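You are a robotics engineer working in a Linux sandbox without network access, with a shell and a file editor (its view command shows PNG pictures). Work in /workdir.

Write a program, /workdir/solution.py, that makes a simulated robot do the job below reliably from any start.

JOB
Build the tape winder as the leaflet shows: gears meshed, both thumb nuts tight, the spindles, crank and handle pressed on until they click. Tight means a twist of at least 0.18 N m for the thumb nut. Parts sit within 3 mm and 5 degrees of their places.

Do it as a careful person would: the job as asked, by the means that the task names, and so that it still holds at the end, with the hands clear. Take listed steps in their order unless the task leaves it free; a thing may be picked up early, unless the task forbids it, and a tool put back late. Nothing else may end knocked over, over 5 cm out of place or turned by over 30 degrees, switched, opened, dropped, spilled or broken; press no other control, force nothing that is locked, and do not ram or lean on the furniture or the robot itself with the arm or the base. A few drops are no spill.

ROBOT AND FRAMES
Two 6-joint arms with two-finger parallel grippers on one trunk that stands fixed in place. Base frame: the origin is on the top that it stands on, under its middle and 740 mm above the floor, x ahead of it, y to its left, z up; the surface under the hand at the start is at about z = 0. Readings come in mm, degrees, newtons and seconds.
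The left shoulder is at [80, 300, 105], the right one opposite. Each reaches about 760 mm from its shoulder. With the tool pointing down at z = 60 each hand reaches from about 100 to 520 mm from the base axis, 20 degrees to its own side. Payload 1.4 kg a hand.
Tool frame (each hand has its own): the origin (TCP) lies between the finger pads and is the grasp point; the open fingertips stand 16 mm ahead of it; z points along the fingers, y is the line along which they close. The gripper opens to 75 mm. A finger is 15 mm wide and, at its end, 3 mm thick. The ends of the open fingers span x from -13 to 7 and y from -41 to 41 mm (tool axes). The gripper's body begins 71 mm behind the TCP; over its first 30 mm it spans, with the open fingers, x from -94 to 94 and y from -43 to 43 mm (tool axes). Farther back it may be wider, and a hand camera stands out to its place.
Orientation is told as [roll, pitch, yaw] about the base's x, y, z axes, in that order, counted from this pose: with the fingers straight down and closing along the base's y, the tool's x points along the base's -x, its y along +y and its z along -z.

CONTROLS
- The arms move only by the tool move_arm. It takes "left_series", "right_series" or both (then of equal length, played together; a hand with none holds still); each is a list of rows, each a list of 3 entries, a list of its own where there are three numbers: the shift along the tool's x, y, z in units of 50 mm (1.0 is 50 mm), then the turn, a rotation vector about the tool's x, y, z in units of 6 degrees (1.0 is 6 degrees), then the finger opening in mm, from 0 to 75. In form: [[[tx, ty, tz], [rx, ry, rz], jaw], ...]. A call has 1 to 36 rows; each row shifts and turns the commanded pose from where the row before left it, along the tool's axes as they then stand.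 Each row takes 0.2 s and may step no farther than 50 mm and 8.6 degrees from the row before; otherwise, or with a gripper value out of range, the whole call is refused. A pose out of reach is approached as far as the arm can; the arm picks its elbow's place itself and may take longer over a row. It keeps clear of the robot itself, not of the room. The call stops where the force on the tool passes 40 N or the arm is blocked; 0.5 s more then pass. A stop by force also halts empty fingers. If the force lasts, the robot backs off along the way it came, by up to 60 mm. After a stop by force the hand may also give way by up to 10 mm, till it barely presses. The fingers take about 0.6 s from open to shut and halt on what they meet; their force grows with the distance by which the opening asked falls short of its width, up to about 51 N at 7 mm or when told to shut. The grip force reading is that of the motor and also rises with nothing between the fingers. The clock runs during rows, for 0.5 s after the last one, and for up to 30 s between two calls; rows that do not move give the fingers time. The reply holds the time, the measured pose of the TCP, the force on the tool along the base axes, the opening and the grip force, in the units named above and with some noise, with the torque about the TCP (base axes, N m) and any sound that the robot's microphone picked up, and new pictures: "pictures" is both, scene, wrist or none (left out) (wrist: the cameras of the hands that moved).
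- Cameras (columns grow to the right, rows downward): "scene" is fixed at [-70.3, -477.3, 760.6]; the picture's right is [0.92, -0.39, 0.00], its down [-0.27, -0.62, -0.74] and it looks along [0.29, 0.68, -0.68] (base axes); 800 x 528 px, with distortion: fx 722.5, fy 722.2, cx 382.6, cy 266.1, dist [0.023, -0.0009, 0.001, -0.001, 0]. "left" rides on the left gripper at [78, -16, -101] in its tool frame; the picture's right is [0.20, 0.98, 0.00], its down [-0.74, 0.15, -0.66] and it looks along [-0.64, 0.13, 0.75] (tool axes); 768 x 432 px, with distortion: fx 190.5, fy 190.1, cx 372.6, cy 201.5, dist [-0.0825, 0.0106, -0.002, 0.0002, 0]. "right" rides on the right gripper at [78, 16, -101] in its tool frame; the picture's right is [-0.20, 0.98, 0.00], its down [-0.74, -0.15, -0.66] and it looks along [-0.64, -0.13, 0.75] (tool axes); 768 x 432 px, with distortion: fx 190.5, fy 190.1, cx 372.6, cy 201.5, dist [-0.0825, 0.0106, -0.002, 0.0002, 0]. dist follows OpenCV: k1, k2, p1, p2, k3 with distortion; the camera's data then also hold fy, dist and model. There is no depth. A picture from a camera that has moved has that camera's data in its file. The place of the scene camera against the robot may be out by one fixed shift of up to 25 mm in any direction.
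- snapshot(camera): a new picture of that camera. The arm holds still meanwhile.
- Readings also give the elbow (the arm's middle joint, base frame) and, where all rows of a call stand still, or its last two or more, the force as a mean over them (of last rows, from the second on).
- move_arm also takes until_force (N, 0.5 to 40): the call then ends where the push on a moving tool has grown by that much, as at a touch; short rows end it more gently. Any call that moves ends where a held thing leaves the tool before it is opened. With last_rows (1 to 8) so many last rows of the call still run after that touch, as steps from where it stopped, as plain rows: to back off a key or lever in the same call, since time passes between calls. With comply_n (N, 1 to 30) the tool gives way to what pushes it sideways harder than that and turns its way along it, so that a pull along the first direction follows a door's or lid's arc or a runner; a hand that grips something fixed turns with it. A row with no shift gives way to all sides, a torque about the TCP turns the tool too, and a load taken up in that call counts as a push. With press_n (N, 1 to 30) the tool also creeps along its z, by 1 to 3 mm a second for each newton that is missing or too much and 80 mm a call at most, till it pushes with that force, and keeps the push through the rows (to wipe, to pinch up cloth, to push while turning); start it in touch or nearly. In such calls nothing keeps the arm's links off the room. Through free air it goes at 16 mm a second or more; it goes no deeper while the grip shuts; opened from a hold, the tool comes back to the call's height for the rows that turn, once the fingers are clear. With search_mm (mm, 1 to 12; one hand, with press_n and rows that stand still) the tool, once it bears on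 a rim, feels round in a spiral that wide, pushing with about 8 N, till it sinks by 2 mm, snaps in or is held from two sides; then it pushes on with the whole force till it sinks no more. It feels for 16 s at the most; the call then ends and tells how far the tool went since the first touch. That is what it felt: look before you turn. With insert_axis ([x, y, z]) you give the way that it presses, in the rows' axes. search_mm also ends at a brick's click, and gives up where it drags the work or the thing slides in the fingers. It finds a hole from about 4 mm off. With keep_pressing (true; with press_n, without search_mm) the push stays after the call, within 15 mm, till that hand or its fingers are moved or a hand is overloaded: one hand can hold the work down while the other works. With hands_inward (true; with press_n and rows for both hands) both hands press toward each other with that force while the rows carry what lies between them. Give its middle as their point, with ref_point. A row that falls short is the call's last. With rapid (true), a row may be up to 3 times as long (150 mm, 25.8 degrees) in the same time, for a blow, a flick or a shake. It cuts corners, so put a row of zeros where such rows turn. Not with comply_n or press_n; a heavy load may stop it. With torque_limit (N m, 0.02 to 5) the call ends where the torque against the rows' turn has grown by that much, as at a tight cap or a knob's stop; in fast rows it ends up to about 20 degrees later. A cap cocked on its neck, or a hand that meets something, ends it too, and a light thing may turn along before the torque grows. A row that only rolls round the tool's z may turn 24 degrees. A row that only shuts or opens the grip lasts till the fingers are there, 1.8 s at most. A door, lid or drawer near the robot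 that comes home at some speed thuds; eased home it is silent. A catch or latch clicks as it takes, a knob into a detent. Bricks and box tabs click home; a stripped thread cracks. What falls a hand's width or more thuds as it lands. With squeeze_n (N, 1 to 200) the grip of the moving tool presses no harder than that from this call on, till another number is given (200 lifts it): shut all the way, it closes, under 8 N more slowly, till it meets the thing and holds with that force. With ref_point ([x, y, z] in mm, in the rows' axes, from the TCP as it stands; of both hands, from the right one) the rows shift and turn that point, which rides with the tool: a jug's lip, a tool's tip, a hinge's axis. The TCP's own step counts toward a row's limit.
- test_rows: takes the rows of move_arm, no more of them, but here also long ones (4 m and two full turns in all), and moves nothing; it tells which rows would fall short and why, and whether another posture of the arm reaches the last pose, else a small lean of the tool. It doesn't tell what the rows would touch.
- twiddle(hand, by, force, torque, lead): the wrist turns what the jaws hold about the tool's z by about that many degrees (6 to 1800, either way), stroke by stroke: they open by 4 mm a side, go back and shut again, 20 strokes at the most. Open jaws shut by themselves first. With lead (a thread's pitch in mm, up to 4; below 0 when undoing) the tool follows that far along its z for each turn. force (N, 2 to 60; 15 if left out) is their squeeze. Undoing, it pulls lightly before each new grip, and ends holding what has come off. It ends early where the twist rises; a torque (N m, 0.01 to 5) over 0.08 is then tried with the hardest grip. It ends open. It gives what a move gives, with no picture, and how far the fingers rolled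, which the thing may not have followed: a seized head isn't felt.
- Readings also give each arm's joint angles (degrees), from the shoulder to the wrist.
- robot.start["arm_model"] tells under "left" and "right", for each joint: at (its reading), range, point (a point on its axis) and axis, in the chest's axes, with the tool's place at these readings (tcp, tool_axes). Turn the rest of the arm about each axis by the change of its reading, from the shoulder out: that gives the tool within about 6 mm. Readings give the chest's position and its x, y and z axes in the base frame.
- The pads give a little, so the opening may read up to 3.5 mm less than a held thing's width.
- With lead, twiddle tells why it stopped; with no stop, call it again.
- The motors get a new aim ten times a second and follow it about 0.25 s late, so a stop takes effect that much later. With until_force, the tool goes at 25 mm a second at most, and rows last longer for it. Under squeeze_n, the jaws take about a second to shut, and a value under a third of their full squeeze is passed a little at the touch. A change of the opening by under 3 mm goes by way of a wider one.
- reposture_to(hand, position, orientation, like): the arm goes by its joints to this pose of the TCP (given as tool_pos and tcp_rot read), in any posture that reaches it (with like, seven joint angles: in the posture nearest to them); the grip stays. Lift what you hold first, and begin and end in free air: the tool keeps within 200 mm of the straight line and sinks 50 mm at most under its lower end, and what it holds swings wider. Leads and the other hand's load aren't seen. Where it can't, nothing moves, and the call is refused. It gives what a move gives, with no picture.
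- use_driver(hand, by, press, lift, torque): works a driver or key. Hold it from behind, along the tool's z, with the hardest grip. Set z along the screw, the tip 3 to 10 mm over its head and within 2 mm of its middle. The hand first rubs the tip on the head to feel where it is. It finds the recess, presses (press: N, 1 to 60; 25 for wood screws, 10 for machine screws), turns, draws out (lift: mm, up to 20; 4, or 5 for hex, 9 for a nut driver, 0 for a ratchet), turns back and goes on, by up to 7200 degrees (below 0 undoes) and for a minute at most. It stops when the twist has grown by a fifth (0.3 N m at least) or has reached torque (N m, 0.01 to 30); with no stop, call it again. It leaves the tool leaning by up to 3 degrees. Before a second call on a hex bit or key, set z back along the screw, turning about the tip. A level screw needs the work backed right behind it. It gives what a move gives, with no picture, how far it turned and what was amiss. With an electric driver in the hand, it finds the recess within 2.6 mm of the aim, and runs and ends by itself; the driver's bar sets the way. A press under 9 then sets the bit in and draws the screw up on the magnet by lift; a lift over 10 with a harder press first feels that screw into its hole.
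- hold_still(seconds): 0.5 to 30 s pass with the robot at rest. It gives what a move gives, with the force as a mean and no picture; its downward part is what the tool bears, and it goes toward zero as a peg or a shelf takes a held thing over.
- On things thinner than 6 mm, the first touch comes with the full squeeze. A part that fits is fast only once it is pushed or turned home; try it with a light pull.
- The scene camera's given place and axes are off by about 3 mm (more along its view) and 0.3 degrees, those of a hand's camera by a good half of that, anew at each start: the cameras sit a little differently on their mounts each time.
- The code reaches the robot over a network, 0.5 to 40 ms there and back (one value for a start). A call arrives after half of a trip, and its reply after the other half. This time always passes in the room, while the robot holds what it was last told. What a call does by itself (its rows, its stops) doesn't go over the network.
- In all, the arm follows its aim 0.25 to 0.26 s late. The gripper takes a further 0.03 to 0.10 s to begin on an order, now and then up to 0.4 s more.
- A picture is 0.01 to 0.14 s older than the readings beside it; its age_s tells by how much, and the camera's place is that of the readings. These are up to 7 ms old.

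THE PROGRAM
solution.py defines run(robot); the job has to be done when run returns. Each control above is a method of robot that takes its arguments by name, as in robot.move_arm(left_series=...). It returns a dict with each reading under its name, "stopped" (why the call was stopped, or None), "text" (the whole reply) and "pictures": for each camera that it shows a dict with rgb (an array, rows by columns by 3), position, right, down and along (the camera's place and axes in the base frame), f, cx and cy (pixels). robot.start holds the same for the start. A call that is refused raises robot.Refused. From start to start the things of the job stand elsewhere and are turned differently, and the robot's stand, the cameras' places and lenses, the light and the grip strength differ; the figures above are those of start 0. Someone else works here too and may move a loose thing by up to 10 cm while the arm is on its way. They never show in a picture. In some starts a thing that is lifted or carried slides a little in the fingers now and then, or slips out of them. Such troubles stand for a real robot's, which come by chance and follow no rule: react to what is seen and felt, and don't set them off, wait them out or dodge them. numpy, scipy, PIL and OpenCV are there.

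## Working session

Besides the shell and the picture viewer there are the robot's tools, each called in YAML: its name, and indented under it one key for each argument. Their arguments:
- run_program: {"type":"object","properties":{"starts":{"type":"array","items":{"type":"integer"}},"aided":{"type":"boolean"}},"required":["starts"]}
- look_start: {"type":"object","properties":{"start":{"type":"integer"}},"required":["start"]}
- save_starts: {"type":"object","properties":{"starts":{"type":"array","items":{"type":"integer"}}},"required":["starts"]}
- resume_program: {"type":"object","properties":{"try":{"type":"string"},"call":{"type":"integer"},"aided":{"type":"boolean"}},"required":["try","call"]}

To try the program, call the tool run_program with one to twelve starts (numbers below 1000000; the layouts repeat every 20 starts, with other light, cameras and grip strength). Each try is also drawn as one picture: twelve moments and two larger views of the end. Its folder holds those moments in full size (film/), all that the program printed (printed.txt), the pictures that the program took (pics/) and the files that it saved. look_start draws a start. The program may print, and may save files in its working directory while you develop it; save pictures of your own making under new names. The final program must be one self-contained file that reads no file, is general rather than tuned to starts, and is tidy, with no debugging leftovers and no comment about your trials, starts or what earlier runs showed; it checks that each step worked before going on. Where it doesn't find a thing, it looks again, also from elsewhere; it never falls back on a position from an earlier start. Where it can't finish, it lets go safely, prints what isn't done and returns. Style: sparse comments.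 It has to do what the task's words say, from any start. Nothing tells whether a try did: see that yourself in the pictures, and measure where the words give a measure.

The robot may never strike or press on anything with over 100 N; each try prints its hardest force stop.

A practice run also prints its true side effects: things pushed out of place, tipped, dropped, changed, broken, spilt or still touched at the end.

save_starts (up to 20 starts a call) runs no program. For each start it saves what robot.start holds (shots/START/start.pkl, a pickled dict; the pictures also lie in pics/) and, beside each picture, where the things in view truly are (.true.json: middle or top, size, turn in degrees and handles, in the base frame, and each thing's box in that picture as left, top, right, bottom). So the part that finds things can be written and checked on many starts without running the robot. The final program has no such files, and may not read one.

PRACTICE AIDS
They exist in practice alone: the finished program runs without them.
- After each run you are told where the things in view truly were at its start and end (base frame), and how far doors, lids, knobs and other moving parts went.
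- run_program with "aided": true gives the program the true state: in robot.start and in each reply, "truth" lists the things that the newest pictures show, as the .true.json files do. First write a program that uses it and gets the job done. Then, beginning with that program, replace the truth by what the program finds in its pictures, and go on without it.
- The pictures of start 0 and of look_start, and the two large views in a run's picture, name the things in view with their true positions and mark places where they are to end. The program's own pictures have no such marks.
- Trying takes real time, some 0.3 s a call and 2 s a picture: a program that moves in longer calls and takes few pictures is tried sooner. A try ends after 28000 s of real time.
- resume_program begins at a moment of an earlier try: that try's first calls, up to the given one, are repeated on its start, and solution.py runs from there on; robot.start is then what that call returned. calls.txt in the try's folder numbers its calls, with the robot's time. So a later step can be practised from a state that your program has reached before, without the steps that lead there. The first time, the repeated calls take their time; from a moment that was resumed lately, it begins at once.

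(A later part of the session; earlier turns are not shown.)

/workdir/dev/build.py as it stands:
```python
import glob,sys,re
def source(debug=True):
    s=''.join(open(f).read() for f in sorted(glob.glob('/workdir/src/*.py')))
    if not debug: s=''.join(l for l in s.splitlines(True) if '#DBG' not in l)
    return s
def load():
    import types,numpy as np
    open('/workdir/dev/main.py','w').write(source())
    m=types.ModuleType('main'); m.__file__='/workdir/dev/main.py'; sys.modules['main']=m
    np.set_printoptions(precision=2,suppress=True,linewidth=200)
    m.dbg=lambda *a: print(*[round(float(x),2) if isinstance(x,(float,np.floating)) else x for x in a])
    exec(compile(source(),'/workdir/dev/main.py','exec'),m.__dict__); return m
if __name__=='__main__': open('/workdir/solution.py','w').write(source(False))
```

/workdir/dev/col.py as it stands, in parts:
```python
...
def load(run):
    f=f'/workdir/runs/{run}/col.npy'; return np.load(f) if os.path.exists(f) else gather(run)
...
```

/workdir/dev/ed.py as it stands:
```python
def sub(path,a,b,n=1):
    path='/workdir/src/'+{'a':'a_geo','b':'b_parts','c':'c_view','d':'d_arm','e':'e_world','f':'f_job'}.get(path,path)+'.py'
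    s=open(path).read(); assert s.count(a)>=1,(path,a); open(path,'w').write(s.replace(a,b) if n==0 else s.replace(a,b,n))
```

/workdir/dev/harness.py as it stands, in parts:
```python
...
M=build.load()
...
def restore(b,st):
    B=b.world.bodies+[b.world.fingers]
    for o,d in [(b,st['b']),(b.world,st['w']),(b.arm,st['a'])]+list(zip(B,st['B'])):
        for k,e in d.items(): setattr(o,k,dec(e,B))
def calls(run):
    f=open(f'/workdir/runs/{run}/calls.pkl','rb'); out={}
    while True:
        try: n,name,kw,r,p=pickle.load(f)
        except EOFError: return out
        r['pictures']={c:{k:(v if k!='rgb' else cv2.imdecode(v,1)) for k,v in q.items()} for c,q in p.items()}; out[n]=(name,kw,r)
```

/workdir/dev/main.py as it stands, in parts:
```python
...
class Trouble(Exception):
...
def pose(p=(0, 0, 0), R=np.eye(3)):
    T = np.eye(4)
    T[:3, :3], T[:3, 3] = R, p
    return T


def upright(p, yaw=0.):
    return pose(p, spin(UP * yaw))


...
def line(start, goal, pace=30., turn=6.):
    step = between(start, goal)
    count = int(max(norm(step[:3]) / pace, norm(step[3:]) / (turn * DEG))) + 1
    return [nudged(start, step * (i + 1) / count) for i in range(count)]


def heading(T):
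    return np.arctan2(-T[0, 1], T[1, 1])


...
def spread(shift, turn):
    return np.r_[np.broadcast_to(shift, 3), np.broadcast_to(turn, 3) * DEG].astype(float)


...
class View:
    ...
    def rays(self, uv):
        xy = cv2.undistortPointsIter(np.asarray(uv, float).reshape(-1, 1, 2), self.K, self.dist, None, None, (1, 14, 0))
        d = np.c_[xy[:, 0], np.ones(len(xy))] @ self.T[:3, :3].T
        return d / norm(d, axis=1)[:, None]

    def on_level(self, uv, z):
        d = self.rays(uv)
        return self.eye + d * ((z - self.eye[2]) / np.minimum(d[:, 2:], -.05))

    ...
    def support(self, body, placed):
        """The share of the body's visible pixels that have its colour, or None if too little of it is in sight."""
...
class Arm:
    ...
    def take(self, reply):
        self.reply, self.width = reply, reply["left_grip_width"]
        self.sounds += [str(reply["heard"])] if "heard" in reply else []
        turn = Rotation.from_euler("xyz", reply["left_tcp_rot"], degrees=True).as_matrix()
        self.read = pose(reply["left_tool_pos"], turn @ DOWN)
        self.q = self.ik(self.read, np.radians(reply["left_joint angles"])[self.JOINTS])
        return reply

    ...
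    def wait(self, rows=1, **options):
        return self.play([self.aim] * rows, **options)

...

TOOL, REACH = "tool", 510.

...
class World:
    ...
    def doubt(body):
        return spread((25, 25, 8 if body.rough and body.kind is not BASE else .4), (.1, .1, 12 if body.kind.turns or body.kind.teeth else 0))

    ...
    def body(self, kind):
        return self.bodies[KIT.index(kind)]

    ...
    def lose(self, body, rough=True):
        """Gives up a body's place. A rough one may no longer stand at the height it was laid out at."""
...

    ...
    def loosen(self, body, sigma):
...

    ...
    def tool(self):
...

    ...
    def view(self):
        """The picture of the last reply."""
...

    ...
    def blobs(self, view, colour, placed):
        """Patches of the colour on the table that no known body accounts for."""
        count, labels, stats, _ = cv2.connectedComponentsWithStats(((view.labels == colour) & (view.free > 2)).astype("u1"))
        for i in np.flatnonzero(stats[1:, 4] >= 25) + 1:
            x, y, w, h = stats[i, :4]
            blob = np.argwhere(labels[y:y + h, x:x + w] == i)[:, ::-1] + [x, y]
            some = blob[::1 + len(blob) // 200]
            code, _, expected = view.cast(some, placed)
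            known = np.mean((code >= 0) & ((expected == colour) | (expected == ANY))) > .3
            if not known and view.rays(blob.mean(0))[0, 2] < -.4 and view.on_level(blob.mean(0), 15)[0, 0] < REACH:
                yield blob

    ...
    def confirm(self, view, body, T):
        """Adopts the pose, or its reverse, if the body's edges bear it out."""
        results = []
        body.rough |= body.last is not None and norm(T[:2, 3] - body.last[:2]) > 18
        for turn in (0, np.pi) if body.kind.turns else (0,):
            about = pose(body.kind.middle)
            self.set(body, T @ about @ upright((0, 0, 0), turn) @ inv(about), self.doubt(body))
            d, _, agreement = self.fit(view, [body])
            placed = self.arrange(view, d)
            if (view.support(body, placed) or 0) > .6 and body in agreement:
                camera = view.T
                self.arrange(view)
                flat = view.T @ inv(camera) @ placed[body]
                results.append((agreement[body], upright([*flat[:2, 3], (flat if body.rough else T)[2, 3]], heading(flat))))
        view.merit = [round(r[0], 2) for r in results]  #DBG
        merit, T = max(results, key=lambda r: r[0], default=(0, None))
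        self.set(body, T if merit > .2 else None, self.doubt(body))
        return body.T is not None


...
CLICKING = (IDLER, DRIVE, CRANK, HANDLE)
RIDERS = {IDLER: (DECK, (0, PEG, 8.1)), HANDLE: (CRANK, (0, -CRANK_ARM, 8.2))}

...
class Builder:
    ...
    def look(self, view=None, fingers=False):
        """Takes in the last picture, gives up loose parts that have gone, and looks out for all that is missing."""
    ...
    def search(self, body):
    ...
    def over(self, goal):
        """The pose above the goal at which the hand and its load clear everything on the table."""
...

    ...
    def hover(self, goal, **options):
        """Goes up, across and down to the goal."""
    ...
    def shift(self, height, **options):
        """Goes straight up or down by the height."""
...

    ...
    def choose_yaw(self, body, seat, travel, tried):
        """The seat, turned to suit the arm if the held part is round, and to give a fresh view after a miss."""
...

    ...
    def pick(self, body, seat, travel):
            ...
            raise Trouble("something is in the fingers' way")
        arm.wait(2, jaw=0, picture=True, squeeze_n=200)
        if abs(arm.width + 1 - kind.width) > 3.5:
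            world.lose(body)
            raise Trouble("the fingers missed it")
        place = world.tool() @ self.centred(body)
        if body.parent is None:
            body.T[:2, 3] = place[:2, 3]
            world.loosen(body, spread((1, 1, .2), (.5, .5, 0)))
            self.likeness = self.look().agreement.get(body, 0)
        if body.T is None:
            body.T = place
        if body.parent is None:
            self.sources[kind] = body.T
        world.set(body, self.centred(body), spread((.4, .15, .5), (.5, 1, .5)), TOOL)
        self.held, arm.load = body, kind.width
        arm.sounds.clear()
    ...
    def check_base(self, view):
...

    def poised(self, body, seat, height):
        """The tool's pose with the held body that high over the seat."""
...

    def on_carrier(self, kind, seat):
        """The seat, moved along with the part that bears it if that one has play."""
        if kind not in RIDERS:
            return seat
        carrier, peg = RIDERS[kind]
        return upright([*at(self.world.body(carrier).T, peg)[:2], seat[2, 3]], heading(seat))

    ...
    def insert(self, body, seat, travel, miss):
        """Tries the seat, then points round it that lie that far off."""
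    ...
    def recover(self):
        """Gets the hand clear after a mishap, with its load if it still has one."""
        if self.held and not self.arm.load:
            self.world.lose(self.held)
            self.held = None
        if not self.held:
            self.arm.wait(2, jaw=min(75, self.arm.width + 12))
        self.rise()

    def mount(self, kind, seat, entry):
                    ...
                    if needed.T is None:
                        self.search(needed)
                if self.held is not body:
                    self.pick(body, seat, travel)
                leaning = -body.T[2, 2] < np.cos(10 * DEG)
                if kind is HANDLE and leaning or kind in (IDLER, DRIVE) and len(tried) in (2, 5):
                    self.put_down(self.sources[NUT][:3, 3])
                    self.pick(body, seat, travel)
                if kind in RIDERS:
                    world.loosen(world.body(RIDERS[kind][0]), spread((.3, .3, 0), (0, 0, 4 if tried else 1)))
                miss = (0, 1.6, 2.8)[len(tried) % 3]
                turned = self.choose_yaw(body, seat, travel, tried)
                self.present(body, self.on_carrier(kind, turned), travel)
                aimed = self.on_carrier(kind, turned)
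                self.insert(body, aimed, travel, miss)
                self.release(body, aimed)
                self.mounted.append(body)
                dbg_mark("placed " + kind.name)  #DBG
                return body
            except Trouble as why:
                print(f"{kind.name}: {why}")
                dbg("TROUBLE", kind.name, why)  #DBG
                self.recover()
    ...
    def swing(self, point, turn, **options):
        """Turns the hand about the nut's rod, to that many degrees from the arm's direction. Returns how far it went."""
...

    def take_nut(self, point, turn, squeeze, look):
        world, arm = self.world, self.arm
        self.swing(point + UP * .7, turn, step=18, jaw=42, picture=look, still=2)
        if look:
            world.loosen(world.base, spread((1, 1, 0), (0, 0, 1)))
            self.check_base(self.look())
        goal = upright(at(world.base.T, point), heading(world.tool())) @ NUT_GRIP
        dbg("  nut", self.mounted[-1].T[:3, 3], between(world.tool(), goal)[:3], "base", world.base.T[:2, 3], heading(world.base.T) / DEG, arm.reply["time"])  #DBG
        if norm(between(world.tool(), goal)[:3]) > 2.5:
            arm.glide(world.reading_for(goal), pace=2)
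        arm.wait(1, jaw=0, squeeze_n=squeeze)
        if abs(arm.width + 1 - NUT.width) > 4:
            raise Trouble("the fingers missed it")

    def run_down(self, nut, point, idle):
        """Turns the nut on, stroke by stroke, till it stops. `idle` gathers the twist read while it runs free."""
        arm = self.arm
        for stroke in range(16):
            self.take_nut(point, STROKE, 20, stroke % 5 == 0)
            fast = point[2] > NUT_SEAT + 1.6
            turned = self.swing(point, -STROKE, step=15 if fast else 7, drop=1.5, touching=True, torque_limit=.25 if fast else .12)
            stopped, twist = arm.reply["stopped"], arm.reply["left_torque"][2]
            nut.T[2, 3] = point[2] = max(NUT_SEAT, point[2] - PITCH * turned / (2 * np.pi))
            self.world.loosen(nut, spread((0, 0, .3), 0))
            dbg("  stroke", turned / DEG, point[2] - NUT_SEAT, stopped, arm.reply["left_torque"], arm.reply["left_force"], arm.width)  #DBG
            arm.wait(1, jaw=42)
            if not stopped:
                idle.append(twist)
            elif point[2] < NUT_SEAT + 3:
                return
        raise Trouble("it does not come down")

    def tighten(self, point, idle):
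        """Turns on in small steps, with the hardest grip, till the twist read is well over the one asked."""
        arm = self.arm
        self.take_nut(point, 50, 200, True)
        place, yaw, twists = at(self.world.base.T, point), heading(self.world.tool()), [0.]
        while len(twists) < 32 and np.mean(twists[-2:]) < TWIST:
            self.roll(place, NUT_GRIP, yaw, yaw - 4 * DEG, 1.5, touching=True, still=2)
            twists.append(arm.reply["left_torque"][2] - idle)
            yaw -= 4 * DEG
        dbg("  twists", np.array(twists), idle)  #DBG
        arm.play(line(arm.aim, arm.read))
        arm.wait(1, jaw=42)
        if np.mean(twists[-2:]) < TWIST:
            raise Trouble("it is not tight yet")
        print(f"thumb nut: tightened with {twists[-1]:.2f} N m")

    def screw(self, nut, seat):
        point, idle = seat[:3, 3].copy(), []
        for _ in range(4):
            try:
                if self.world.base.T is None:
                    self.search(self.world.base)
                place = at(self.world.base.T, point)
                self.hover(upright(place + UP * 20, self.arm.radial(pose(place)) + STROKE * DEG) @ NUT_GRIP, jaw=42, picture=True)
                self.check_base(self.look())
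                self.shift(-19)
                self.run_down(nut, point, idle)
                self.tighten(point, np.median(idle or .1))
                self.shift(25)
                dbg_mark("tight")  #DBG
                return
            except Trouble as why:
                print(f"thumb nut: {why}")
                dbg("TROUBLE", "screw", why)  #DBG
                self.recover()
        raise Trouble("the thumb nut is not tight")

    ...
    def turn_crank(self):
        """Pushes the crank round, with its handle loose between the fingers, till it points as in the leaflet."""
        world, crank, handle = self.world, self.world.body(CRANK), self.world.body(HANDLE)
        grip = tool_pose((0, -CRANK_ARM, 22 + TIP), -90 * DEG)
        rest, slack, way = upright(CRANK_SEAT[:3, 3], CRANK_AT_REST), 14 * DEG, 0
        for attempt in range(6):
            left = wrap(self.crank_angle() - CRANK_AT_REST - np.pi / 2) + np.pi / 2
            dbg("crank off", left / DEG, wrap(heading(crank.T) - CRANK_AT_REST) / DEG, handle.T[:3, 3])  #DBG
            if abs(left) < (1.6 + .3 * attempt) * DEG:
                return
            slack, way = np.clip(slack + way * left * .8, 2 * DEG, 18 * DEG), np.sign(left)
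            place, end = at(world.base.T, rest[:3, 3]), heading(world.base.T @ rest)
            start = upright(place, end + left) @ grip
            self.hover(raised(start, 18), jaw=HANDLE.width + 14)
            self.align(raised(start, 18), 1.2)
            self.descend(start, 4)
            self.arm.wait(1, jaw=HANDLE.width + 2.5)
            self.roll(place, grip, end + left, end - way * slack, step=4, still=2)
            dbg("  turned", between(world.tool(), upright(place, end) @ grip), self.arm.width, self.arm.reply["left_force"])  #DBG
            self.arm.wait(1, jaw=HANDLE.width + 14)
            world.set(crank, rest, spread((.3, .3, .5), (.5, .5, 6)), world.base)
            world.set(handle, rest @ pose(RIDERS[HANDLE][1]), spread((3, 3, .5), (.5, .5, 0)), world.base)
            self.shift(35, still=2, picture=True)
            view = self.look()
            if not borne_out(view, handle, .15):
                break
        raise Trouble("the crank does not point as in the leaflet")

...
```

View /workdir/runs/023_start68/film.png

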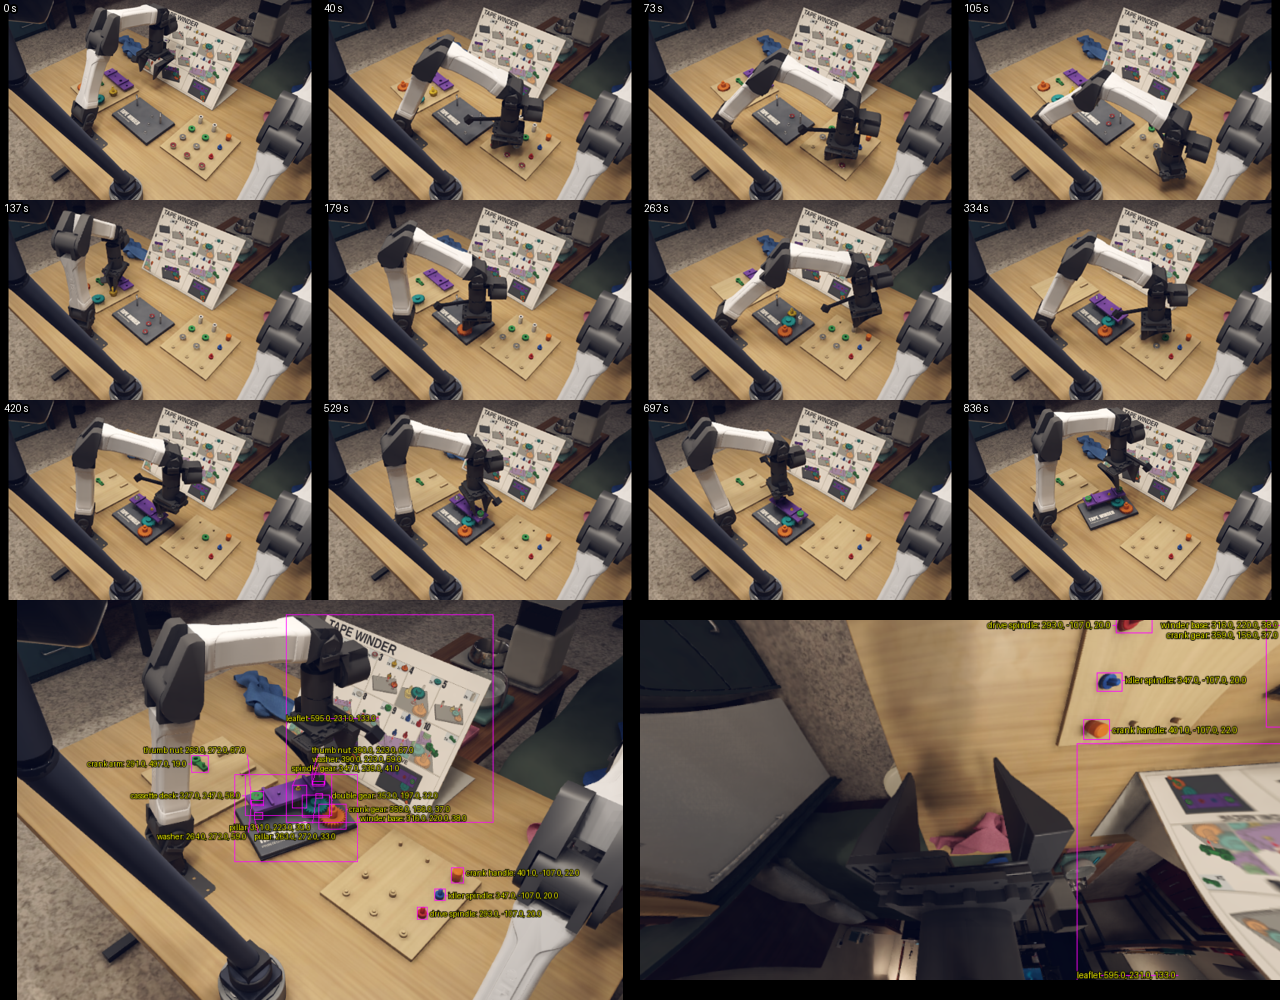

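```bash
cd /workdir; python3 - <<'E'
import sys; sys.path.insert(0,'dev')
from harness import *
C=calls('023_start68')
for n in range(246,260):
    name,kw,r=C[n]; rows=kw['left_series']
    print(n,r['time'],len(rows),'jaw',rows[0][2],rows[-1][2],{k:v for k,v in kw.items() if k not in('left_series',)},r['left_tool_pos'],r['left_tcp_rot'],r['left_grip_width'],r['left_force'],r['left_torque'],r['stopped'],r.get('heard'))
E
grep "^cal" runs/023_start68/log.txt; python3 dev/ovs.py 023_start68:217,237,257,261 -b 150,0,600,270 -z 1.7 -c 2
```

```text
246 713.6 1 jaw 0.0 0.0 {'pictures': 'none', 'squeeze_n': 20} [297.6, 258.5, 88.2] [-1.4, 1.9, 97.9] 24.4 [3.2, -0.8, 1.5] [-0.03, 0.16, -0.06] None None
247 717.5 16 jaw 0.0 0.0 {'pictures': 'none', 'rapid': True, 'torque_limit': 0.25} [294.4, 255.5, 84.1] [1.3, -2.0, -114.4] 24.4 [3.1, -0.9, 1.0] [-0.05, -0.06, 0.03] None None
248 718.4 1 jaw 42.0 42.0 {'pictures': 'none'} [293.9, 255.7, 84.0] [1.4, -2.0, -114.7] 42.3 [2.6, -0.1, 1.6] [0.02, -0.01, 0.08] None None
249 721.9 14 jaw 42.0 42.0 {'pictures': 'none', 'rapid': True} [297.6, 257.4, 87.7] [-1.3, 1.7, 96.9] 42.3 [3.4, -1.1, 1.2] [-0.02, -0.03, -0.05] None None
250 723.8 1 jaw 0.0 0.0 {'pictures': 'none', 'squeeze_n': 20} [297.2, 257.9, 86.9] [-1.2, 1.7, 97.2] 24.3 [0.3, -0.3, 0.9] [-0.01, -0.05, -0.05] None None
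251 733.1 32 jaw 0.0 0.0 {'pictures': 'none', 'rapid': False, 'torque_limit': 0.12} [294.7, 256.6, 83.1] [1.4, -2.1, -114.5] 24.3 [2.4, -1.2, 1.9] [0.06, 0.15, 0.1] None None
252 734.0 1 jaw 42.0 42.0 {'pictures': 'none'} [294.6, 256.2, 83.0] [1.4, -2.0, -114.5] 42.0 [1.2, -0.4, 1.2] [-0.01, 0.01, 0.03] None None
253 737.5 14 jaw 42.0 42.0 {'pictures': 'none', 'rapid': True} [297.1, 259.0, 85.9] [-0.9, 1.5, 97.3] 42.0 [2.7, 0.0, 0.4] [0.03, -0.06, -0.06] None None
254 739.2 1 jaw 0.0 0.0 {'pictures': 'none', 'squeeze_n': 20} [297.3, 259.3, 85.9] [-1.0, 1.5, 97.4] 24.4 [3.3, -0.4, 0.0] [0.07, 0.17, -0.06] None None
255 750.5 32 jaw 0.0 0.0 {'pictures': 'none', 'rapid': False, 'torque_limit': 0.12} [294.3, 255.3, 82.1] [1.4, -2.3, -114.3] 24.1 [1.6, -0.8, 1.3] [-0.13, -0.11, 0.1] None None
256 751.4 1 jaw 42.0 42.0 {'pictures': 'none'} [293.6, 255.4, 81.6] [1.4, -2.3, -114.7] 42.2 [2.9, -1.7, 1.5] [0.02, 0.03, 0.06] None None
257 754.9 14 jaw 42.0 42.0 {'pictures': 'wrist', 'rapid': True} [261.2, 249.4, 84.6] [5.7, 3.1, 88.1] 41.9 [2.4, 0.9, 4.2] [-0.35, 0.41, -1.43] None None
258 759.5 2 jaw 53.9 53.9 {'pictures': 'none'} [255.9, 249.5, 85.7] [6.9, 3.2, 88.2] 53.3 [-1.3, -0.2, 3.9] [-0.18, 0.29, -1.21] None None
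259 760.8 4 jaw 53.9 53.9 {'pictures': 'none'} [258.4, 250.8, 97.5] [7.6, 2.0, 92.2] 53.9 [-3.3, -2.3, -14.5] [-0.19, 0.42, -0.66] None None
cal [ 0.98  0.    1.31 -0.13  1.58 -0.49] 4.76 [ 0.07 -0.79  0.26  0.32  0.61] [ 1.7  -0.02  1.23] [-0.32 -0.25 -0.16] [-0.19  0.09 -0.16]
```

View /tmp/m.png

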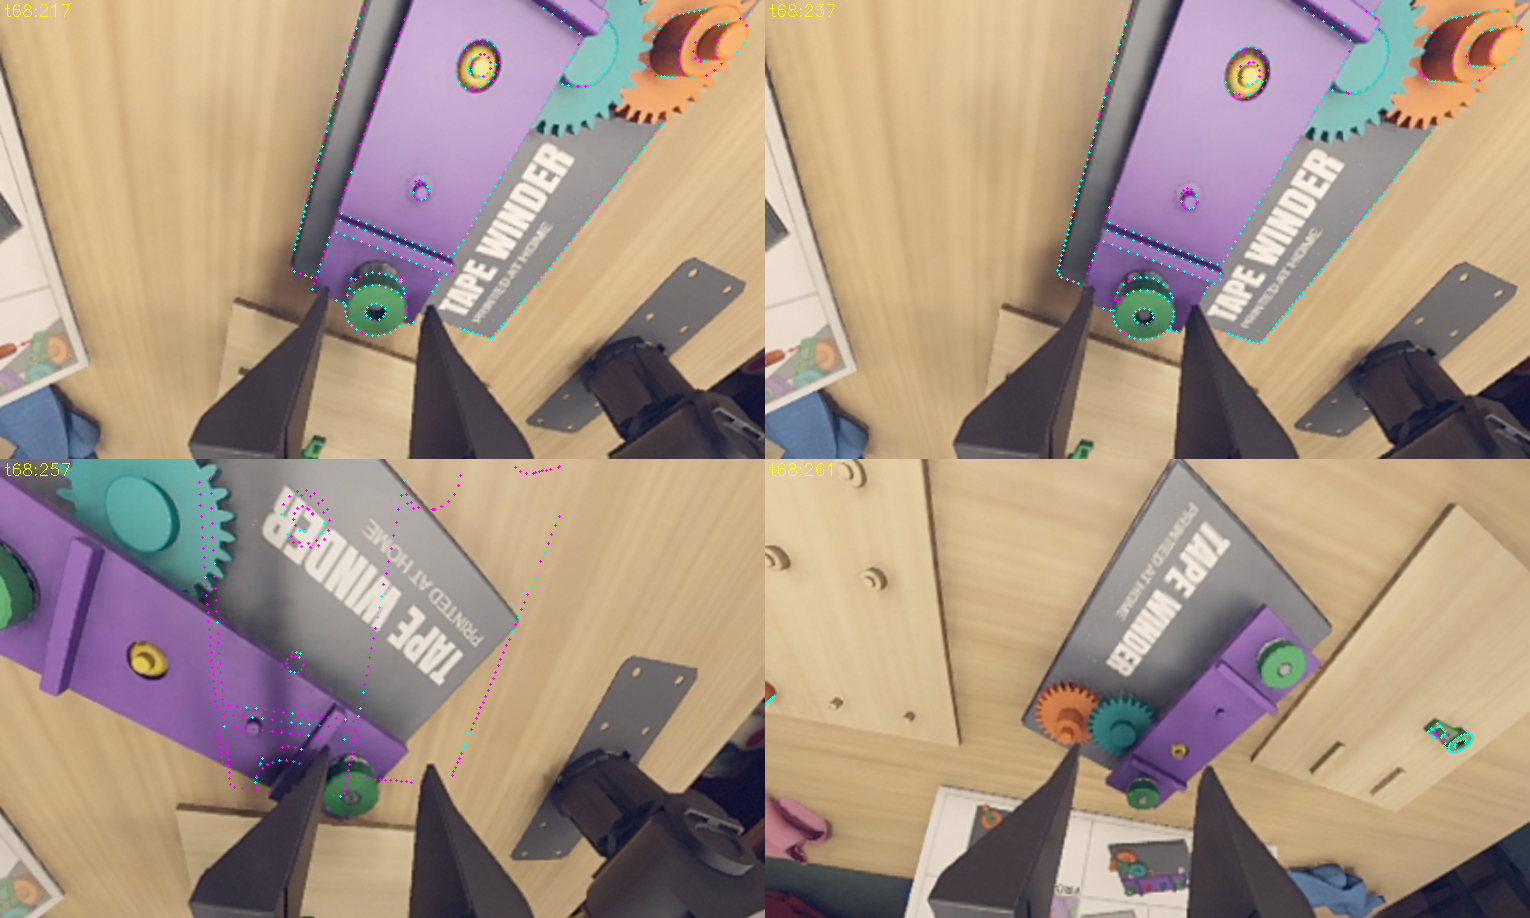

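```bash
cd /workdir; BAD=1 W=420 python3 dev/stats.py 023; for d in runs/023*; do echo $d $(grep "crank off" $d/log.txt | awk '{print $3}') "|" $(awk '/^cal /{c=1} c&&/^found|^gone/' $d/log.txt | sed 's/np.float..//g' | cut -c1-70 | tr '\n' ';'); done | cut -c1-330; python3 dev/slid.py 023
```

```text
## bearing
## spindle gear
023 60 L0 h0.93 o (-0.8,0.5,6.6) (-1.3,0.3,6.6) T:does_not_go_on h0.94 o (-0.8,-0.3,0.8) S0.86/0.88
023 66 L0 T:t_where_it_was L0 h0.97 o (-0.7,0.1,1.3) S0.91/0.77
## crank gear
023 63 L0 h0.94 o (-2.1,2.5,5.8) (-2.8,2.3,5.6) T:does_not_go_on h0.87 o (-0.2,-0.9,-0.1) S0.97/0.8
023 65 L0 T:t_where_it_was L0 h0.98 o (-0.8,0.4,-0.4) S0.98/0.83
## double gear
023 60 L0 h0.89 o (-5.3,3.6,7.2) T:does_not_go_on h0.89 o (-0.2,-0.0,0.4) S0.97/0.88
023 62 L0 T:t_where_it_was L0 h0.89 o (0.6,-0.5,0.5) S0.99/0.9
023 67 L0 h0.85 o (-6.0,3.0,6.9) T:does_not_go_on h0.89 o (1.2,-0.2,0.3) S0.97/0.8
## pillar
## deck
## washer
023 66 L4 h0.51 o (-2.3,0.6,17.1) (-2.7,0.8,17.2) T:does_not_go_on h0.53 o (0.7,0.3,6.7) S0.86/0.45
023 67 L4 h0.34 o (1.3,-0.7,17.3) (-0.5,-0.5,17.2) T:does_not_go_on h0.59 o (-0.1,1.0,5.7) S0.8/0.33
023 69 L8 h0.94 o (-2.1,1.0,16.6) (-1.5,1.4,16.2) T:does_not_go_on h0.96 o (-1.8,0.7,17.1) (-3.7,0.8,16.6) o (-1.2,-0.6,8.1) (-1.2,0.2,8.0) S0.82/0.5
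## thumb nut
023 60 L0 h0.64 o (-0.3,0.3,6.3) (-1.0,0.4,5.8) T:does_not_go_on h0.85 o (-0.6,0.4,5.8) (-2.3,0.3,5.3) o (-1.0,0.4,6.3) (-1.3,0.2,5.9) o (-0.2,-2.0,6.8) (-1.6,-0.3,-0.9) S0.86/0.85
023 61 L0 h0.62 o (0.0,0.7,5.5) (-0.2,-0.1,5.3) T:does_not_go_on h0.84 o (-0.5,0.1,-1.2) S0.93/0.75
023 68 L0 h0.55 o (0.1,-0.7,-0.7) S0.75/0.66 T:t_where_it_was T:t_where_it_was T:gers_missed_it T:gers_missed_it
023 69 L0 h0.7 o (0.1,0.2,6.2) (-1.2,0.7,5.9) T:does_not_go_on h0.96 o (0.0,-0.4,-0.8) S0.93/0.77
## idler spindle
## drive spindle
023 65 L12 h0.43 o (-0.3,1.4,4.7) (-1.8,1.5,4.9) T:does_not_go_on h0.35 o (-0.1,0.2,-0.3*) S0.9/0.85
## crank
023 60 L0 h0.38 o (-0.6,1.2,8.8) (0.4,2.5,9.0) T:does_not_go_on h0.37 o (1.7,0.6,8.6) (1.5,1.1,8.6) o (-1.5,0.2,-0.8*) S0.82/0.41
023 61 L0 h0.66 o (-0.4,1.6,8.7) (-0.4,2.2,7.9) T:does_not_go_on h0.62 o (-0.1,1.8,7.2) (0.1,1.3,-1.6*) S0.89/0.72
023 62 L0 h0.38 o (0.3,0.2,9.5) (0.2,0.8,9.3) T:does_not_go_on h0.38 o (-0.1,0.6,9.4) (-0.7,2.0,9.6) o (-1.8,-0.2,8.9) (-1.3,-1.5,0.1*) S0.88/0.62
023 63 L0 h0.66 o (0.6,0.5,9.1) (0.0,1.4,8.9) T:does_not_go_on h0.63 o (-0.5,-0.5,-1.2*) S0.91/0.75
023 64 L0 h0.68 o (0.0,0.5,9.6) (-0.0,0.2,9.6) T:does_not_go_on h0.62 o (-1.8,1.5,9.7) (-3.2,3.6,3.9) o (-2.1,1.9,8.7) (-1.8,1.1,-0.2*) S0.82/0.65
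023 66 L0 h0.63 o (1.5,-1.0,9.4) (0.0,0.9,9.6) T:does_not_go_on h0.58 o (0.5,0.0,9.1) (0.7,0.0,9.1) o (-0.4,0.2,9.1) (1.1,-1.0,9.1) o (0.5,-1.0,7.8) (-0.2,-0.9,-0.8*) S0.85/0.69
023 67 L0 h0.53 o (0.2,-0.1,8.4) (-0.0,0.8,8.5) T:does_not_go_on h0.59 o (-0.6,0.9,8.9) (-0.5,2.9,8.8) o (-0.9,1.1,8.4) (-2.2,1.8,8.8) o (1.8,-1.7,8.6) (1.4,-1.1,8.6) o (1.8,0.5,8.6) (2.3,0.9,8.6) o (-0.5,2.4,8.7) (-0.9,2.9,8.5) T:does_not_go_on h0.62 o (-0.2,2.5,8.5) (-1.0,4.4,9.0) o (-1.3,-2.0,-0.8*) S0.87/0.7
023 69 L0 h0.65 o (0.6,1.1,9.7) (1.0,0.5,9.9) T:does_not_go_on h0.63 o (0.4,1.1,9.3) (-1.0,3.5,9.7) o (-1.9,-0.7,-0.6*) S0.9/0.73
## handle
023 60 L24 L0 h0.69 o (-0.8,0.1,11.4) (-2.5,0.7,12.2) T:does_not_go_on h0.62 o (-1.4,0.1,11.4) (-2.3,0.2,11.1) o (-1.9,0.4,11.4) (-3.8,1.1,11.7) o (-1.1,-0.2,11.1) (-1.8,-0.3,11.2) o (0.1,0.6,11.6) (-1.1,1.5,11.4) o (-0.1,1.8,11.4) (-0.7,1.3,11.3) T:does_not_go_on h0.67 o (0.6,0.5,10.7) (-1.6,1.3,8.7) (-0.3,-0.9,0.2*) S0.96/0.51
runs/023_start60 175.75 0.1 |
runs/023_start61 181.24 -0.1 |
runs/023_start62 176.39 -1.57 | gone double gear 4 0.0;found double gear 0.53 [266.57 446.51 9.67] -5.08 [(0.66)];
runs/023_start63 180.36 0.74 |
runs/023_start64 180.99 4.57 -2.1 |
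runs/023_start65 181.29 -1.93 1.56 | found idler spindle 0.81 [345.64 -99.58 9. ] -0.0 [(0.96)];gone crank gear 3 0.07;found crank gear 0.92 [245.03 483.67 9.3 ] 0.04 [(0.79)];
runs/023_start66 181.96 4.44 -2.51 4.78 0.3 | gone bearing 8 0.07;found bearing 0.92 [ 223.98 -113.57 16.04] 0.0 [(0.75)];gone spindle gear 2 0.0;found spindle gear 0.94 [288.73 430.63 10.04] -1.13 [(0.86)];
runs/023_start67 179.82 2.16 -2.28 4.12 -0.01 |
runs/023_start68 | found base 0.52 [-122.2 -61.46 0.39] 126.54 [(0.21), (0.33)];found base 0.51 [306.66 217.78 0.32] -112.38 [(0.82)];
runs/023_start69 179.89 1.2 |
023_start65 bearing 23 25 [-0.2  0.1  2. ] lean 0.0 1.7 20.4 20.4 0.54 0.6 REL
023_start65 thumb nut 227 229 [0.6 0.  1.2] lean 0.0 0.4 24.8 24.8 0.76 0.58 
023_start67 drive spindle 337 339 [0.2 0.1 1.2] lean 12.0 8.2 14.6 14.5 0.34 0.27 REL
023_start68 bearing 33 35 [-1.  -0.2  1.8] lean 0.0 3.0 19.8 19.8 0.62 0.52 REL
023_start69 thumb nut 241 243 [-0.9 -0.   1.5] lean 0.0 4.4 24.2 24.2 0.83 0.64 REL
```

```bash
cd /workdir; for s in 60 62 66 67 69; do awk '/^grip crank [0-9]/,/== placed crank call/' runs/023_start$s/log.txt | grep "pic\|held\|in hand\|above" | head -7 | cut -c1-120; echo; done
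```

```text
   pic360 nu [-0.01  0.12  0.12] 
  above [ 0.05 -0.33 -0.01] 0.92 0.62
   pic366 nu [0.03 0.12 0.22] 
  held 0.45 20.9 51.4 [ 1.77 -0.26 18.2 ] was [ 1.55 -0.22 18.17]
   pic369 nu [-0.41 -0.47 -0.28] washe11:0.1/0.0
  in hand 20.9 [ 1.62 -0.22 17.9 ] [   0.52    0.26 -110.1 ] 0.38 0.93
   pic374 nu [-0.42 -0.39 -0.41] washe11:0.1/0.0

   pic310 nu [-0.17 -0.06  0.01] 
  above [ 0.54  0.18 -0.01] 0.94 0.65
   pic315 nu [-0.22  0.02  0.14] 
  held 0.42 20.6 55.0 [ 1.61  0.28 17.82] was [ 0.72  0.26 17.78]
   pic318 nu [-0.74 -0.24 -0.2 ] washe11:0.3/0.0
  in hand 20.6 [ 1.48  0.3  17.82] [  -0.22   -0.42 -110.36] 0.38 0.94
   pic323 nu [-0.73 -0.25 -0.03] washe11:0.2/0.0

   pic328 nu [-0.04 -0.02  0.17] 
  above [ 0.16  0.07 -0.02] 0.95 0.69
   pic334 nu [-0.09  0.03  0.26] 
  held 0.76 20.1 53.1 [ 1.19  0.59 17.39] was [ 0.69  0.56 17.35]
   pic337 nu [-0.52 -0.31  0.01] washe12:0.1/0.0
  in hand 20.1 [ 1.17  0.58 17.92] [  0.21  -0.08 -89.94] 0.63 0.95
   pic343 nu [-0.55 -0.24 -0.09] washe12:0.1/0.0

   pic348 nu [-0.01  0.05  0.12] 
  above [ 0.04 -0.14 -0.01] 0.92 0.66
   pic354 nu [ 0.02 -0.02  0.26] 
  held 0.68 20.8 57.9 [-0.93  0.14 18.23] was [-0.36  0.14 18.18]
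   pic357 nu [-0.22 -0.58 -0.14] washe11:0.2/0.0
  in hand 20.8 [-0.85  0.17 18.57] [   1.32    1.26 -110.75] 0.53 0.94
   pic363 nu [-0.33 -0.53 -0.27] washe11:0.1/0.0

   pic332 nu [-0.05  0.08  0.25] 
  above [ 0.2  -0.22 -0.03] 0.93 0.75
   pic335 nu [0.   0.05 0.39] 
  held 0.63 21.1 54.4 [-0.   -0.04 18.21] was [ 0.06  0.01 18.15]
   pic338 nu [-0.42 -0.44  0.05] washe11:0.0/0.0
  in hand 21.1 [-0.91 -0.06 17.81] [   1.08    0.6  -110.36] 0.65 0.94
   pic343 nu [-0.2  -0.22  0.04] washe11:0.0/0.0
```

```bash
cd /workdir; python3 dev/ovs.py 023_start60:366,369 023_start66:334,337 023_start67:354,357 -b 290,90,470,240 -z 3.2 -c 3
```

```text
(no output)
```

View /tmp/m.png

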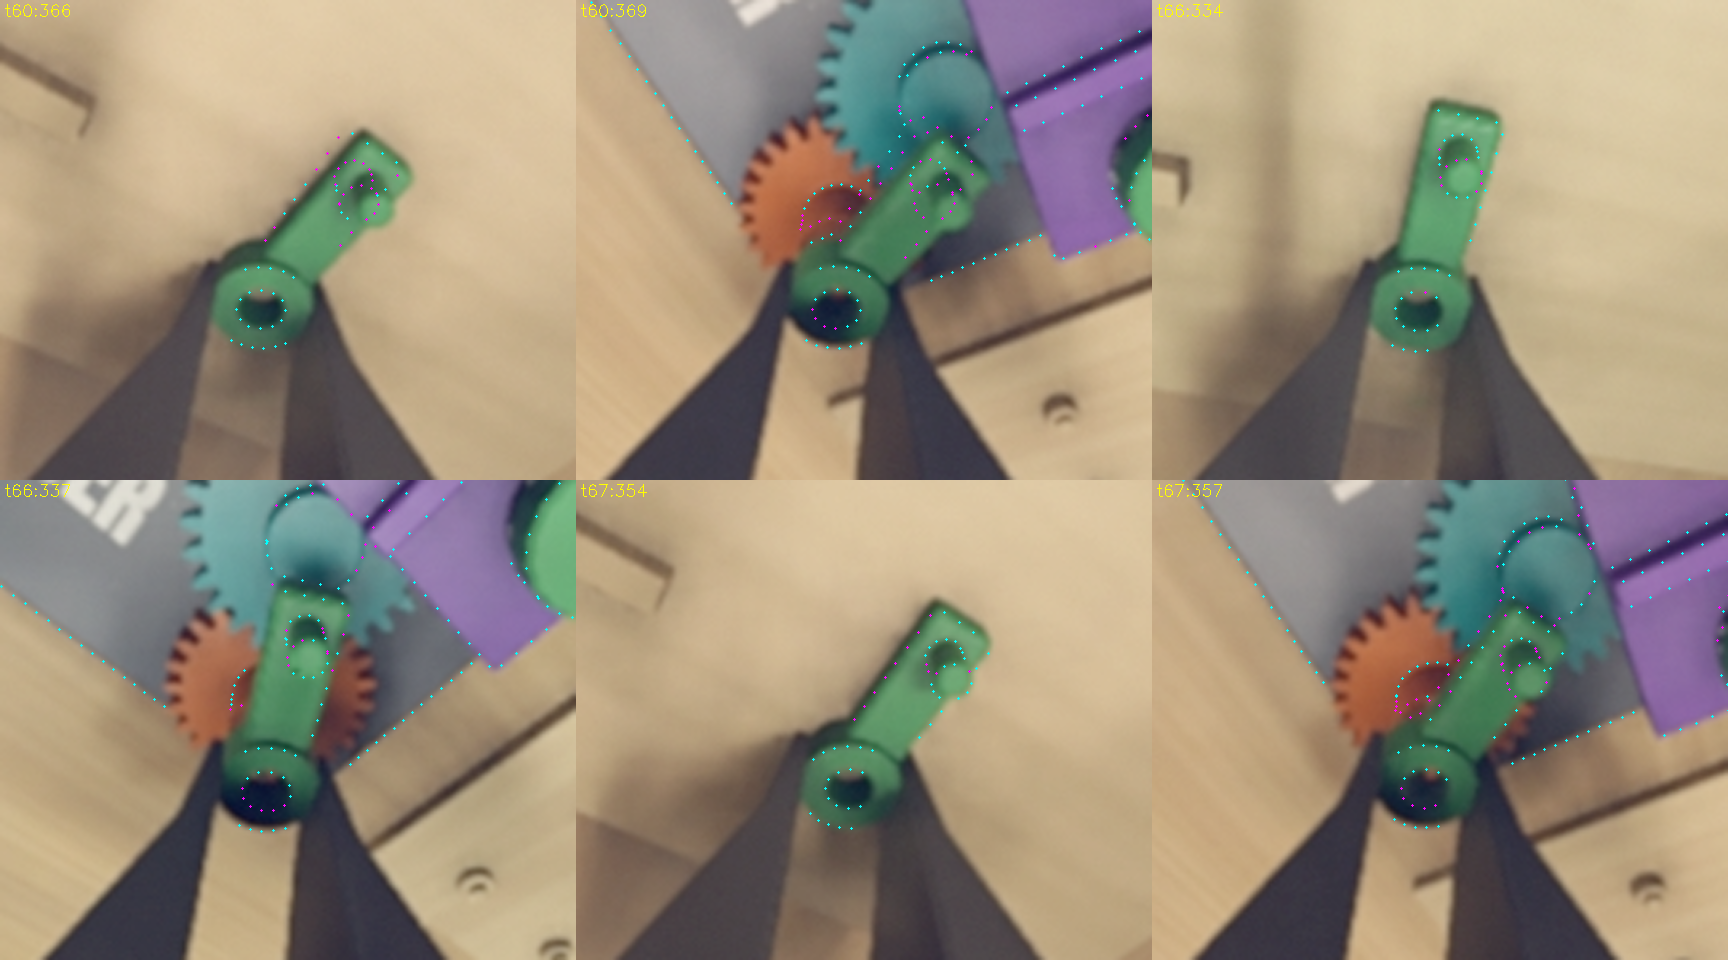

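```bash
cd /workdir; for s in 53 54 55 56 57 58; do awk '/== placed crank gear/,/== placed crank call/' runs/020_start$s/log.txt | grep -o "('crank gear'[^)]*)" | sed "s/'crank gear', //; s/\.0//g" | uniq | tr '\n' ' '; echo; done; python3 - <<'E'
import sys,pickle,re,glob; sys.path.insert(0,'dev')
from harness import *
for d in sorted(glob.glob('runs/023*')+glob.glob('runs/020*')):
    L=open(d+'/log.txt').read()
    a=re.search(r'== placed drive spindle call (\d+)',L); b=re.search(r'== placed crank call (\d+)',L)
    if not b: continue
    out=[]
    for m in (a,b):
        st=pickle.load(open(f'{d}/ck/{int(m.group(1)):03d}.pkl','rb')); T=st['B'][3]['T'][1]; out.append(M.at(T,[0,0,38])-[*M.STUDS[2],55.5])
    T=st['B'][5]['T'][1]
    print(d,*out,T[:3,3]-[*M.STUDS[2],46],round(M.heading(T)/M.DEG,1))
E
```

```text
([261, 137, 37], 169, 0) ([261, 137, 37], 164, 0) ([261, 136, 37], 164, 0) ([261, 137, 37], 164, 0) ([262, 137, 37], 163, 0) 
([261, 137, 37], 173, 0) ([260, 137, 37], 176, 0) ([261, 137, 37], 176, 0) ([261, 137, 37], 175, 0) ([262, 137, 37], 175, 0) 
([214, 129, 37], 174, 0) ([213, 129, 37], 157, 0) ([213, 129, 37], 158, 0) ([213, 130, 37], 158, 0) 
([262, 137, 37], 173, 0) ([261, 137, 37], 176, 0) 
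([261, 137, 37], -179, 0) ([261, 137, 37], -175, 0) ([262, 137, 37], -175, 0) 
([262, 137, 37], -179, 0) ([261, 137, 37], -180, 0) ([261, 137, 37], -179, 0) ([262, 137, 37], -180, 0) ([261, 137, 37], -179, 0) ([262, 137, 37], -179, 0) 
runs/020_start53 [-0.11  0.2   0.33] [-0.09  0.19  0.31] [-0.1   0.16 -0.75] 119.7
runs/020_start54 [-0.5   0.37  0.48] [-0.47  0.34  0.44] [-0.1   0.06 -0.62] 120.2
runs/020_start55 [-0.38 -0.09  0.3 ] [-0.37 -0.1   0.28] [-0.27  0.16 -0.16] 119.2
runs/020_start56 [-0.02  0.43  0.61] [-0.    0.43  0.61] [ 0.01  0.06 -1.01] 121.0
runs/020_start57 [-0.26  0.35  0.53] [-0.23  0.34  0.52] [ 0.09  0.05 -1.16] 119.1
runs/020_start58 [0.16 0.33 0.49] [0.16 0.32 0.48] [ 0.08 -0.01 -0.96] 118.6
runs/023_start60 [-0.3  -0.79  0.43] [-0.31 -0.81  0.43] [-0.02  0.04 -0.34] 117.8
runs/023_start61 [-0.82  0.1   0.25] [-0.81  0.09  0.23] [ 0.02  0.09 -0.94] 119.8
runs/023_start62 [-0.52 -0.53  0.27] [-0.5  -0.53  0.25] [-0.14 -0.01  0.12] 116.5
runs/023_start63 [-0.46 -0.06  0.2 ] [-0.42 -0.08  0.17] [-0.05  0.09 -0.77] 119.7
runs/023_start64 [-0.65  0.49  0.19] [-0.64  0.47  0.16] [-0.25  0.2  -0.32] 120.5
runs/023_start65 [-0.84 -0.1   0.6 ] [-0.82 -0.12  0.58] [-0.37  0.11  0.6 ] 120.0
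runs/023_start66 [-0.71 -0.11  0.5 ] [-0.69 -0.14  0.49] [-0.01  0.11 -0.96] 120.0
runs/023_start67 [-0.29 -0.6   0.61] [-0.25 -0.65  0.6 ] [-0.1  -0.01 -0.35] 120.0
runs/023_start69 [-0.46 -0.9   0.09] [-0.44 -0.9   0.08] [-0.01 -0.16  0.43] 119.3
```

```bash
cd /workdir; python3 - <<'E'
import sys; sys.path.insert(0,'dev')
from ed import sub
sub('f','''    def take_nut(self, point, turn, squeeze, look):
        world, arm = self.world, self.arm
        self.swing(point + UP * .7, turn, step=18, jaw=42, picture=look, still=2)
        if look:''','''    def take_nut(self, point, squeeze, look):
        """Swings the open fingers back, high enough to clear the deck's rib, and shuts them on the nut."""
        world, arm = self.world, self.arm
        clear = np.r_[point[:2], max(point[2] + .7, NUT_SEAT + 5.5)]
        lift = at(world.base.T @ pose(clear), NUT_GRIP[:3, 3])[2] - world.tool()[2, 3]
        if lift > 3:
            self.shift(lift)
        self.swing(clear, STROKE, step=18, jaw=42, picture=look, still=2, torque_limit=.45)
        if arm.reply["stopped"]:
            raise Trouble("the fingers caught on something")
        if look:''')
sub('f','self.take_nut(point, STROKE, 20, stroke % 5 == 0)','self.take_nut(point, 20, stroke % 5 == 0)')
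sub('f','self.take_nut(point, 50, 200, True)','self.take_nut(point, 200, True)')
sub('f','''#DBG
            arm.wait(1, jaw=42)
''','''#DBG
            arm.wait(1, jaw=34)
''')
sub('f','''        arm.play(line(arm.aim, arm.read))
        arm.wait(1, jaw=42)''','''        arm.play(line(arm.aim, arm.read))
        arm.wait(1, jaw=34)''')
sub('f','''                self.shift(-19)
''','''                self.shift(max(point[2], NUT_SEAT + 5) - point[2] - 19)
''')
sub('f','''        if not self.held:
            self.arm.wait(2, jaw=min(75, self.arm.width + 12))''','''        if not self.held and self.arm.jaw < self.arm.width - 2:
            self.arm.wait(2, jaw=self.arm.width + 10)''')
# crank
sub('f','RIDERS = {IDLER: (DECK, (0, PEG, 8.1)), HANDLE: (CRANK, (0, -CRANK_ARM, 8.2))}',
'''# Parts that go on another one with some play: that one, the point on it, and how far it may tilt and turn.
RIDERS = {IDLER: (DECK, (0, PEG, 8.1), (0, 0, 1)), CRANK: (CRANK_GEAR, (0, 0, 38), (1.2, 1.2, 0)),
          HANDLE: (CRANK, (0, -CRANK_ARM, 8.2), (0, 0, 3))}''')
sub('f','carrier, peg = RIDERS[kind]','carrier, peg, _ = RIDERS[kind]')
sub('f','''                if kind in RIDERS:
                    world.loosen(world.body(RIDERS[kind][0]), spread((.3, .3, 0), (0, 0, 4 if tried else 1)))
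                miss = (0, 1.6, 2.8)[len(tried) % 3]
                turned = self.choose_yaw(body, seat, travel, tried)
''','''                miss = (0, 1.6, 2.8)[len(tried) % 3]
                turned = self.choose_yaw(body, seat, travel, tried)
                if kind in RIDERS:
                    self.look_at_carrier(body, turned)
''')
sub('f','''    def on_carrier(self, kind, seat):''','''    def look_at_carrier(self, body, seat):
        """Looks past the held body at the part that is to bear it."""
        carrier, _, play = RIDERS[body.kind]
        self.hover(self.over(self.poised(body, seat, 0) @ pose((0, -20, 0))), picture=True)
        self.world.loosen(self.world.body(carrier), spread((.4, .4, 0), play))
        self.check_base(self.look())

    def on_carrier(self, kind, seat):''')
sub('f','''            world.loosen(body, spread((1, 1, .2), (.5, .5, 0)))''','''            world.loosen(body, spread((1, 1, .2), (.5, .5, 4 * kind.turns)))''')
sub('f','''        rest, slack, way = upright(CRANK_SEAT[:3, 3], CRANK_AT_REST), 14 * DEG, 0
''','''        rest, slack, way = upright(CRANK_SEAT[:3, 3], CRANK_AT_REST), {1: 14 * DEG, -1: 10 * DEG, 0: 0}, 0
''')
sub('f','''            slack, way = np.clip(slack + way * left * .8, 2 * DEG, 18 * DEG), np.sign(left)
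''','''            slack[way] += np.clip(way * left * .3, -2 * DEG, 2 * DEG)
            way = 1 if left > 0 else -1
''')
sub('f','end - way * slack, step=4','end - way * slack[way], step=4')
# base
sub('e','''        for turn in (0, np.pi) if body.kind.turns else (0,):
            about = pose(body.kind.middle)
            self.set(body, T @ about @ upright((0, 0, 0), turn) @ inv(about), self.doubt(body))
''','''        reverse = upright(2 * body.kind.middle * [1, 1, 0], np.pi)
        for _ in range(3 if body.kind.turns else 1):
            self.set(body, T, self.doubt(body))
''')
sub('e','''                camera = view.T
''','''                borne = [view.support(b, placed) for b in placed if b.parent is body]
                merit = agreement[body] * np.mean([share for share in borne if share is not None] or 1)
                camera = view.T
''')
sub('e','''                results.append((agreement[body], upright([*flat[:2, 3], (flat if body.rough else T)[2, 3]], heading(flat))))
''','''                results.append((merit, upright([*flat[:2, 3], (flat if body.rough else T)[2, 3]], heading(flat))))
            T = max(results, key=lambda r: r[0], default=(0, T))[1] @ reverse
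''')
sub('e','''            if not known and view.rays(blob.mean(0))[0, 2] < -.4 and view.on_level(blob.mean(0), 15)[0, 0] < REACH:''','''            if not known and view.rays(blob.mean(0))[0, 2] < -.4 and NEAR < view.on_level(blob.mean(0), 15)[0, 0] < FAR:''')
sub('e','TOOL, REACH = "tool", 510.','TOOL, NEAR, FAR = "tool", 70., 510.')
E
grep -n REACH src/*.py
cat > /tmp/t.py <<'E'
import sys; sys.path.insert(0,'/workdir/dev')
from harness import *
class R: Refused=Exception
M.dbg_view=lambda b,v:None
C=calls('023_start68')
for n in (261,269,270,271,272,273,274,280):
    st=pickle.load(open('/workdir/runs/023_start68/ck/213.pkl','rb')); r=R(); r.start=st['start']; b=M.Builder(r); restore(b,st); w=b.world
    w.lose(w.base); b.arm.take(C[n][2]); print('pic',n); b.look()
E
python3 /tmp/t.py | sed 's/np.float..//g'
```

```text
pic 261
pic 269
pic 270
pic 271
pic 272
pic 273
pic 274
pic 280
```

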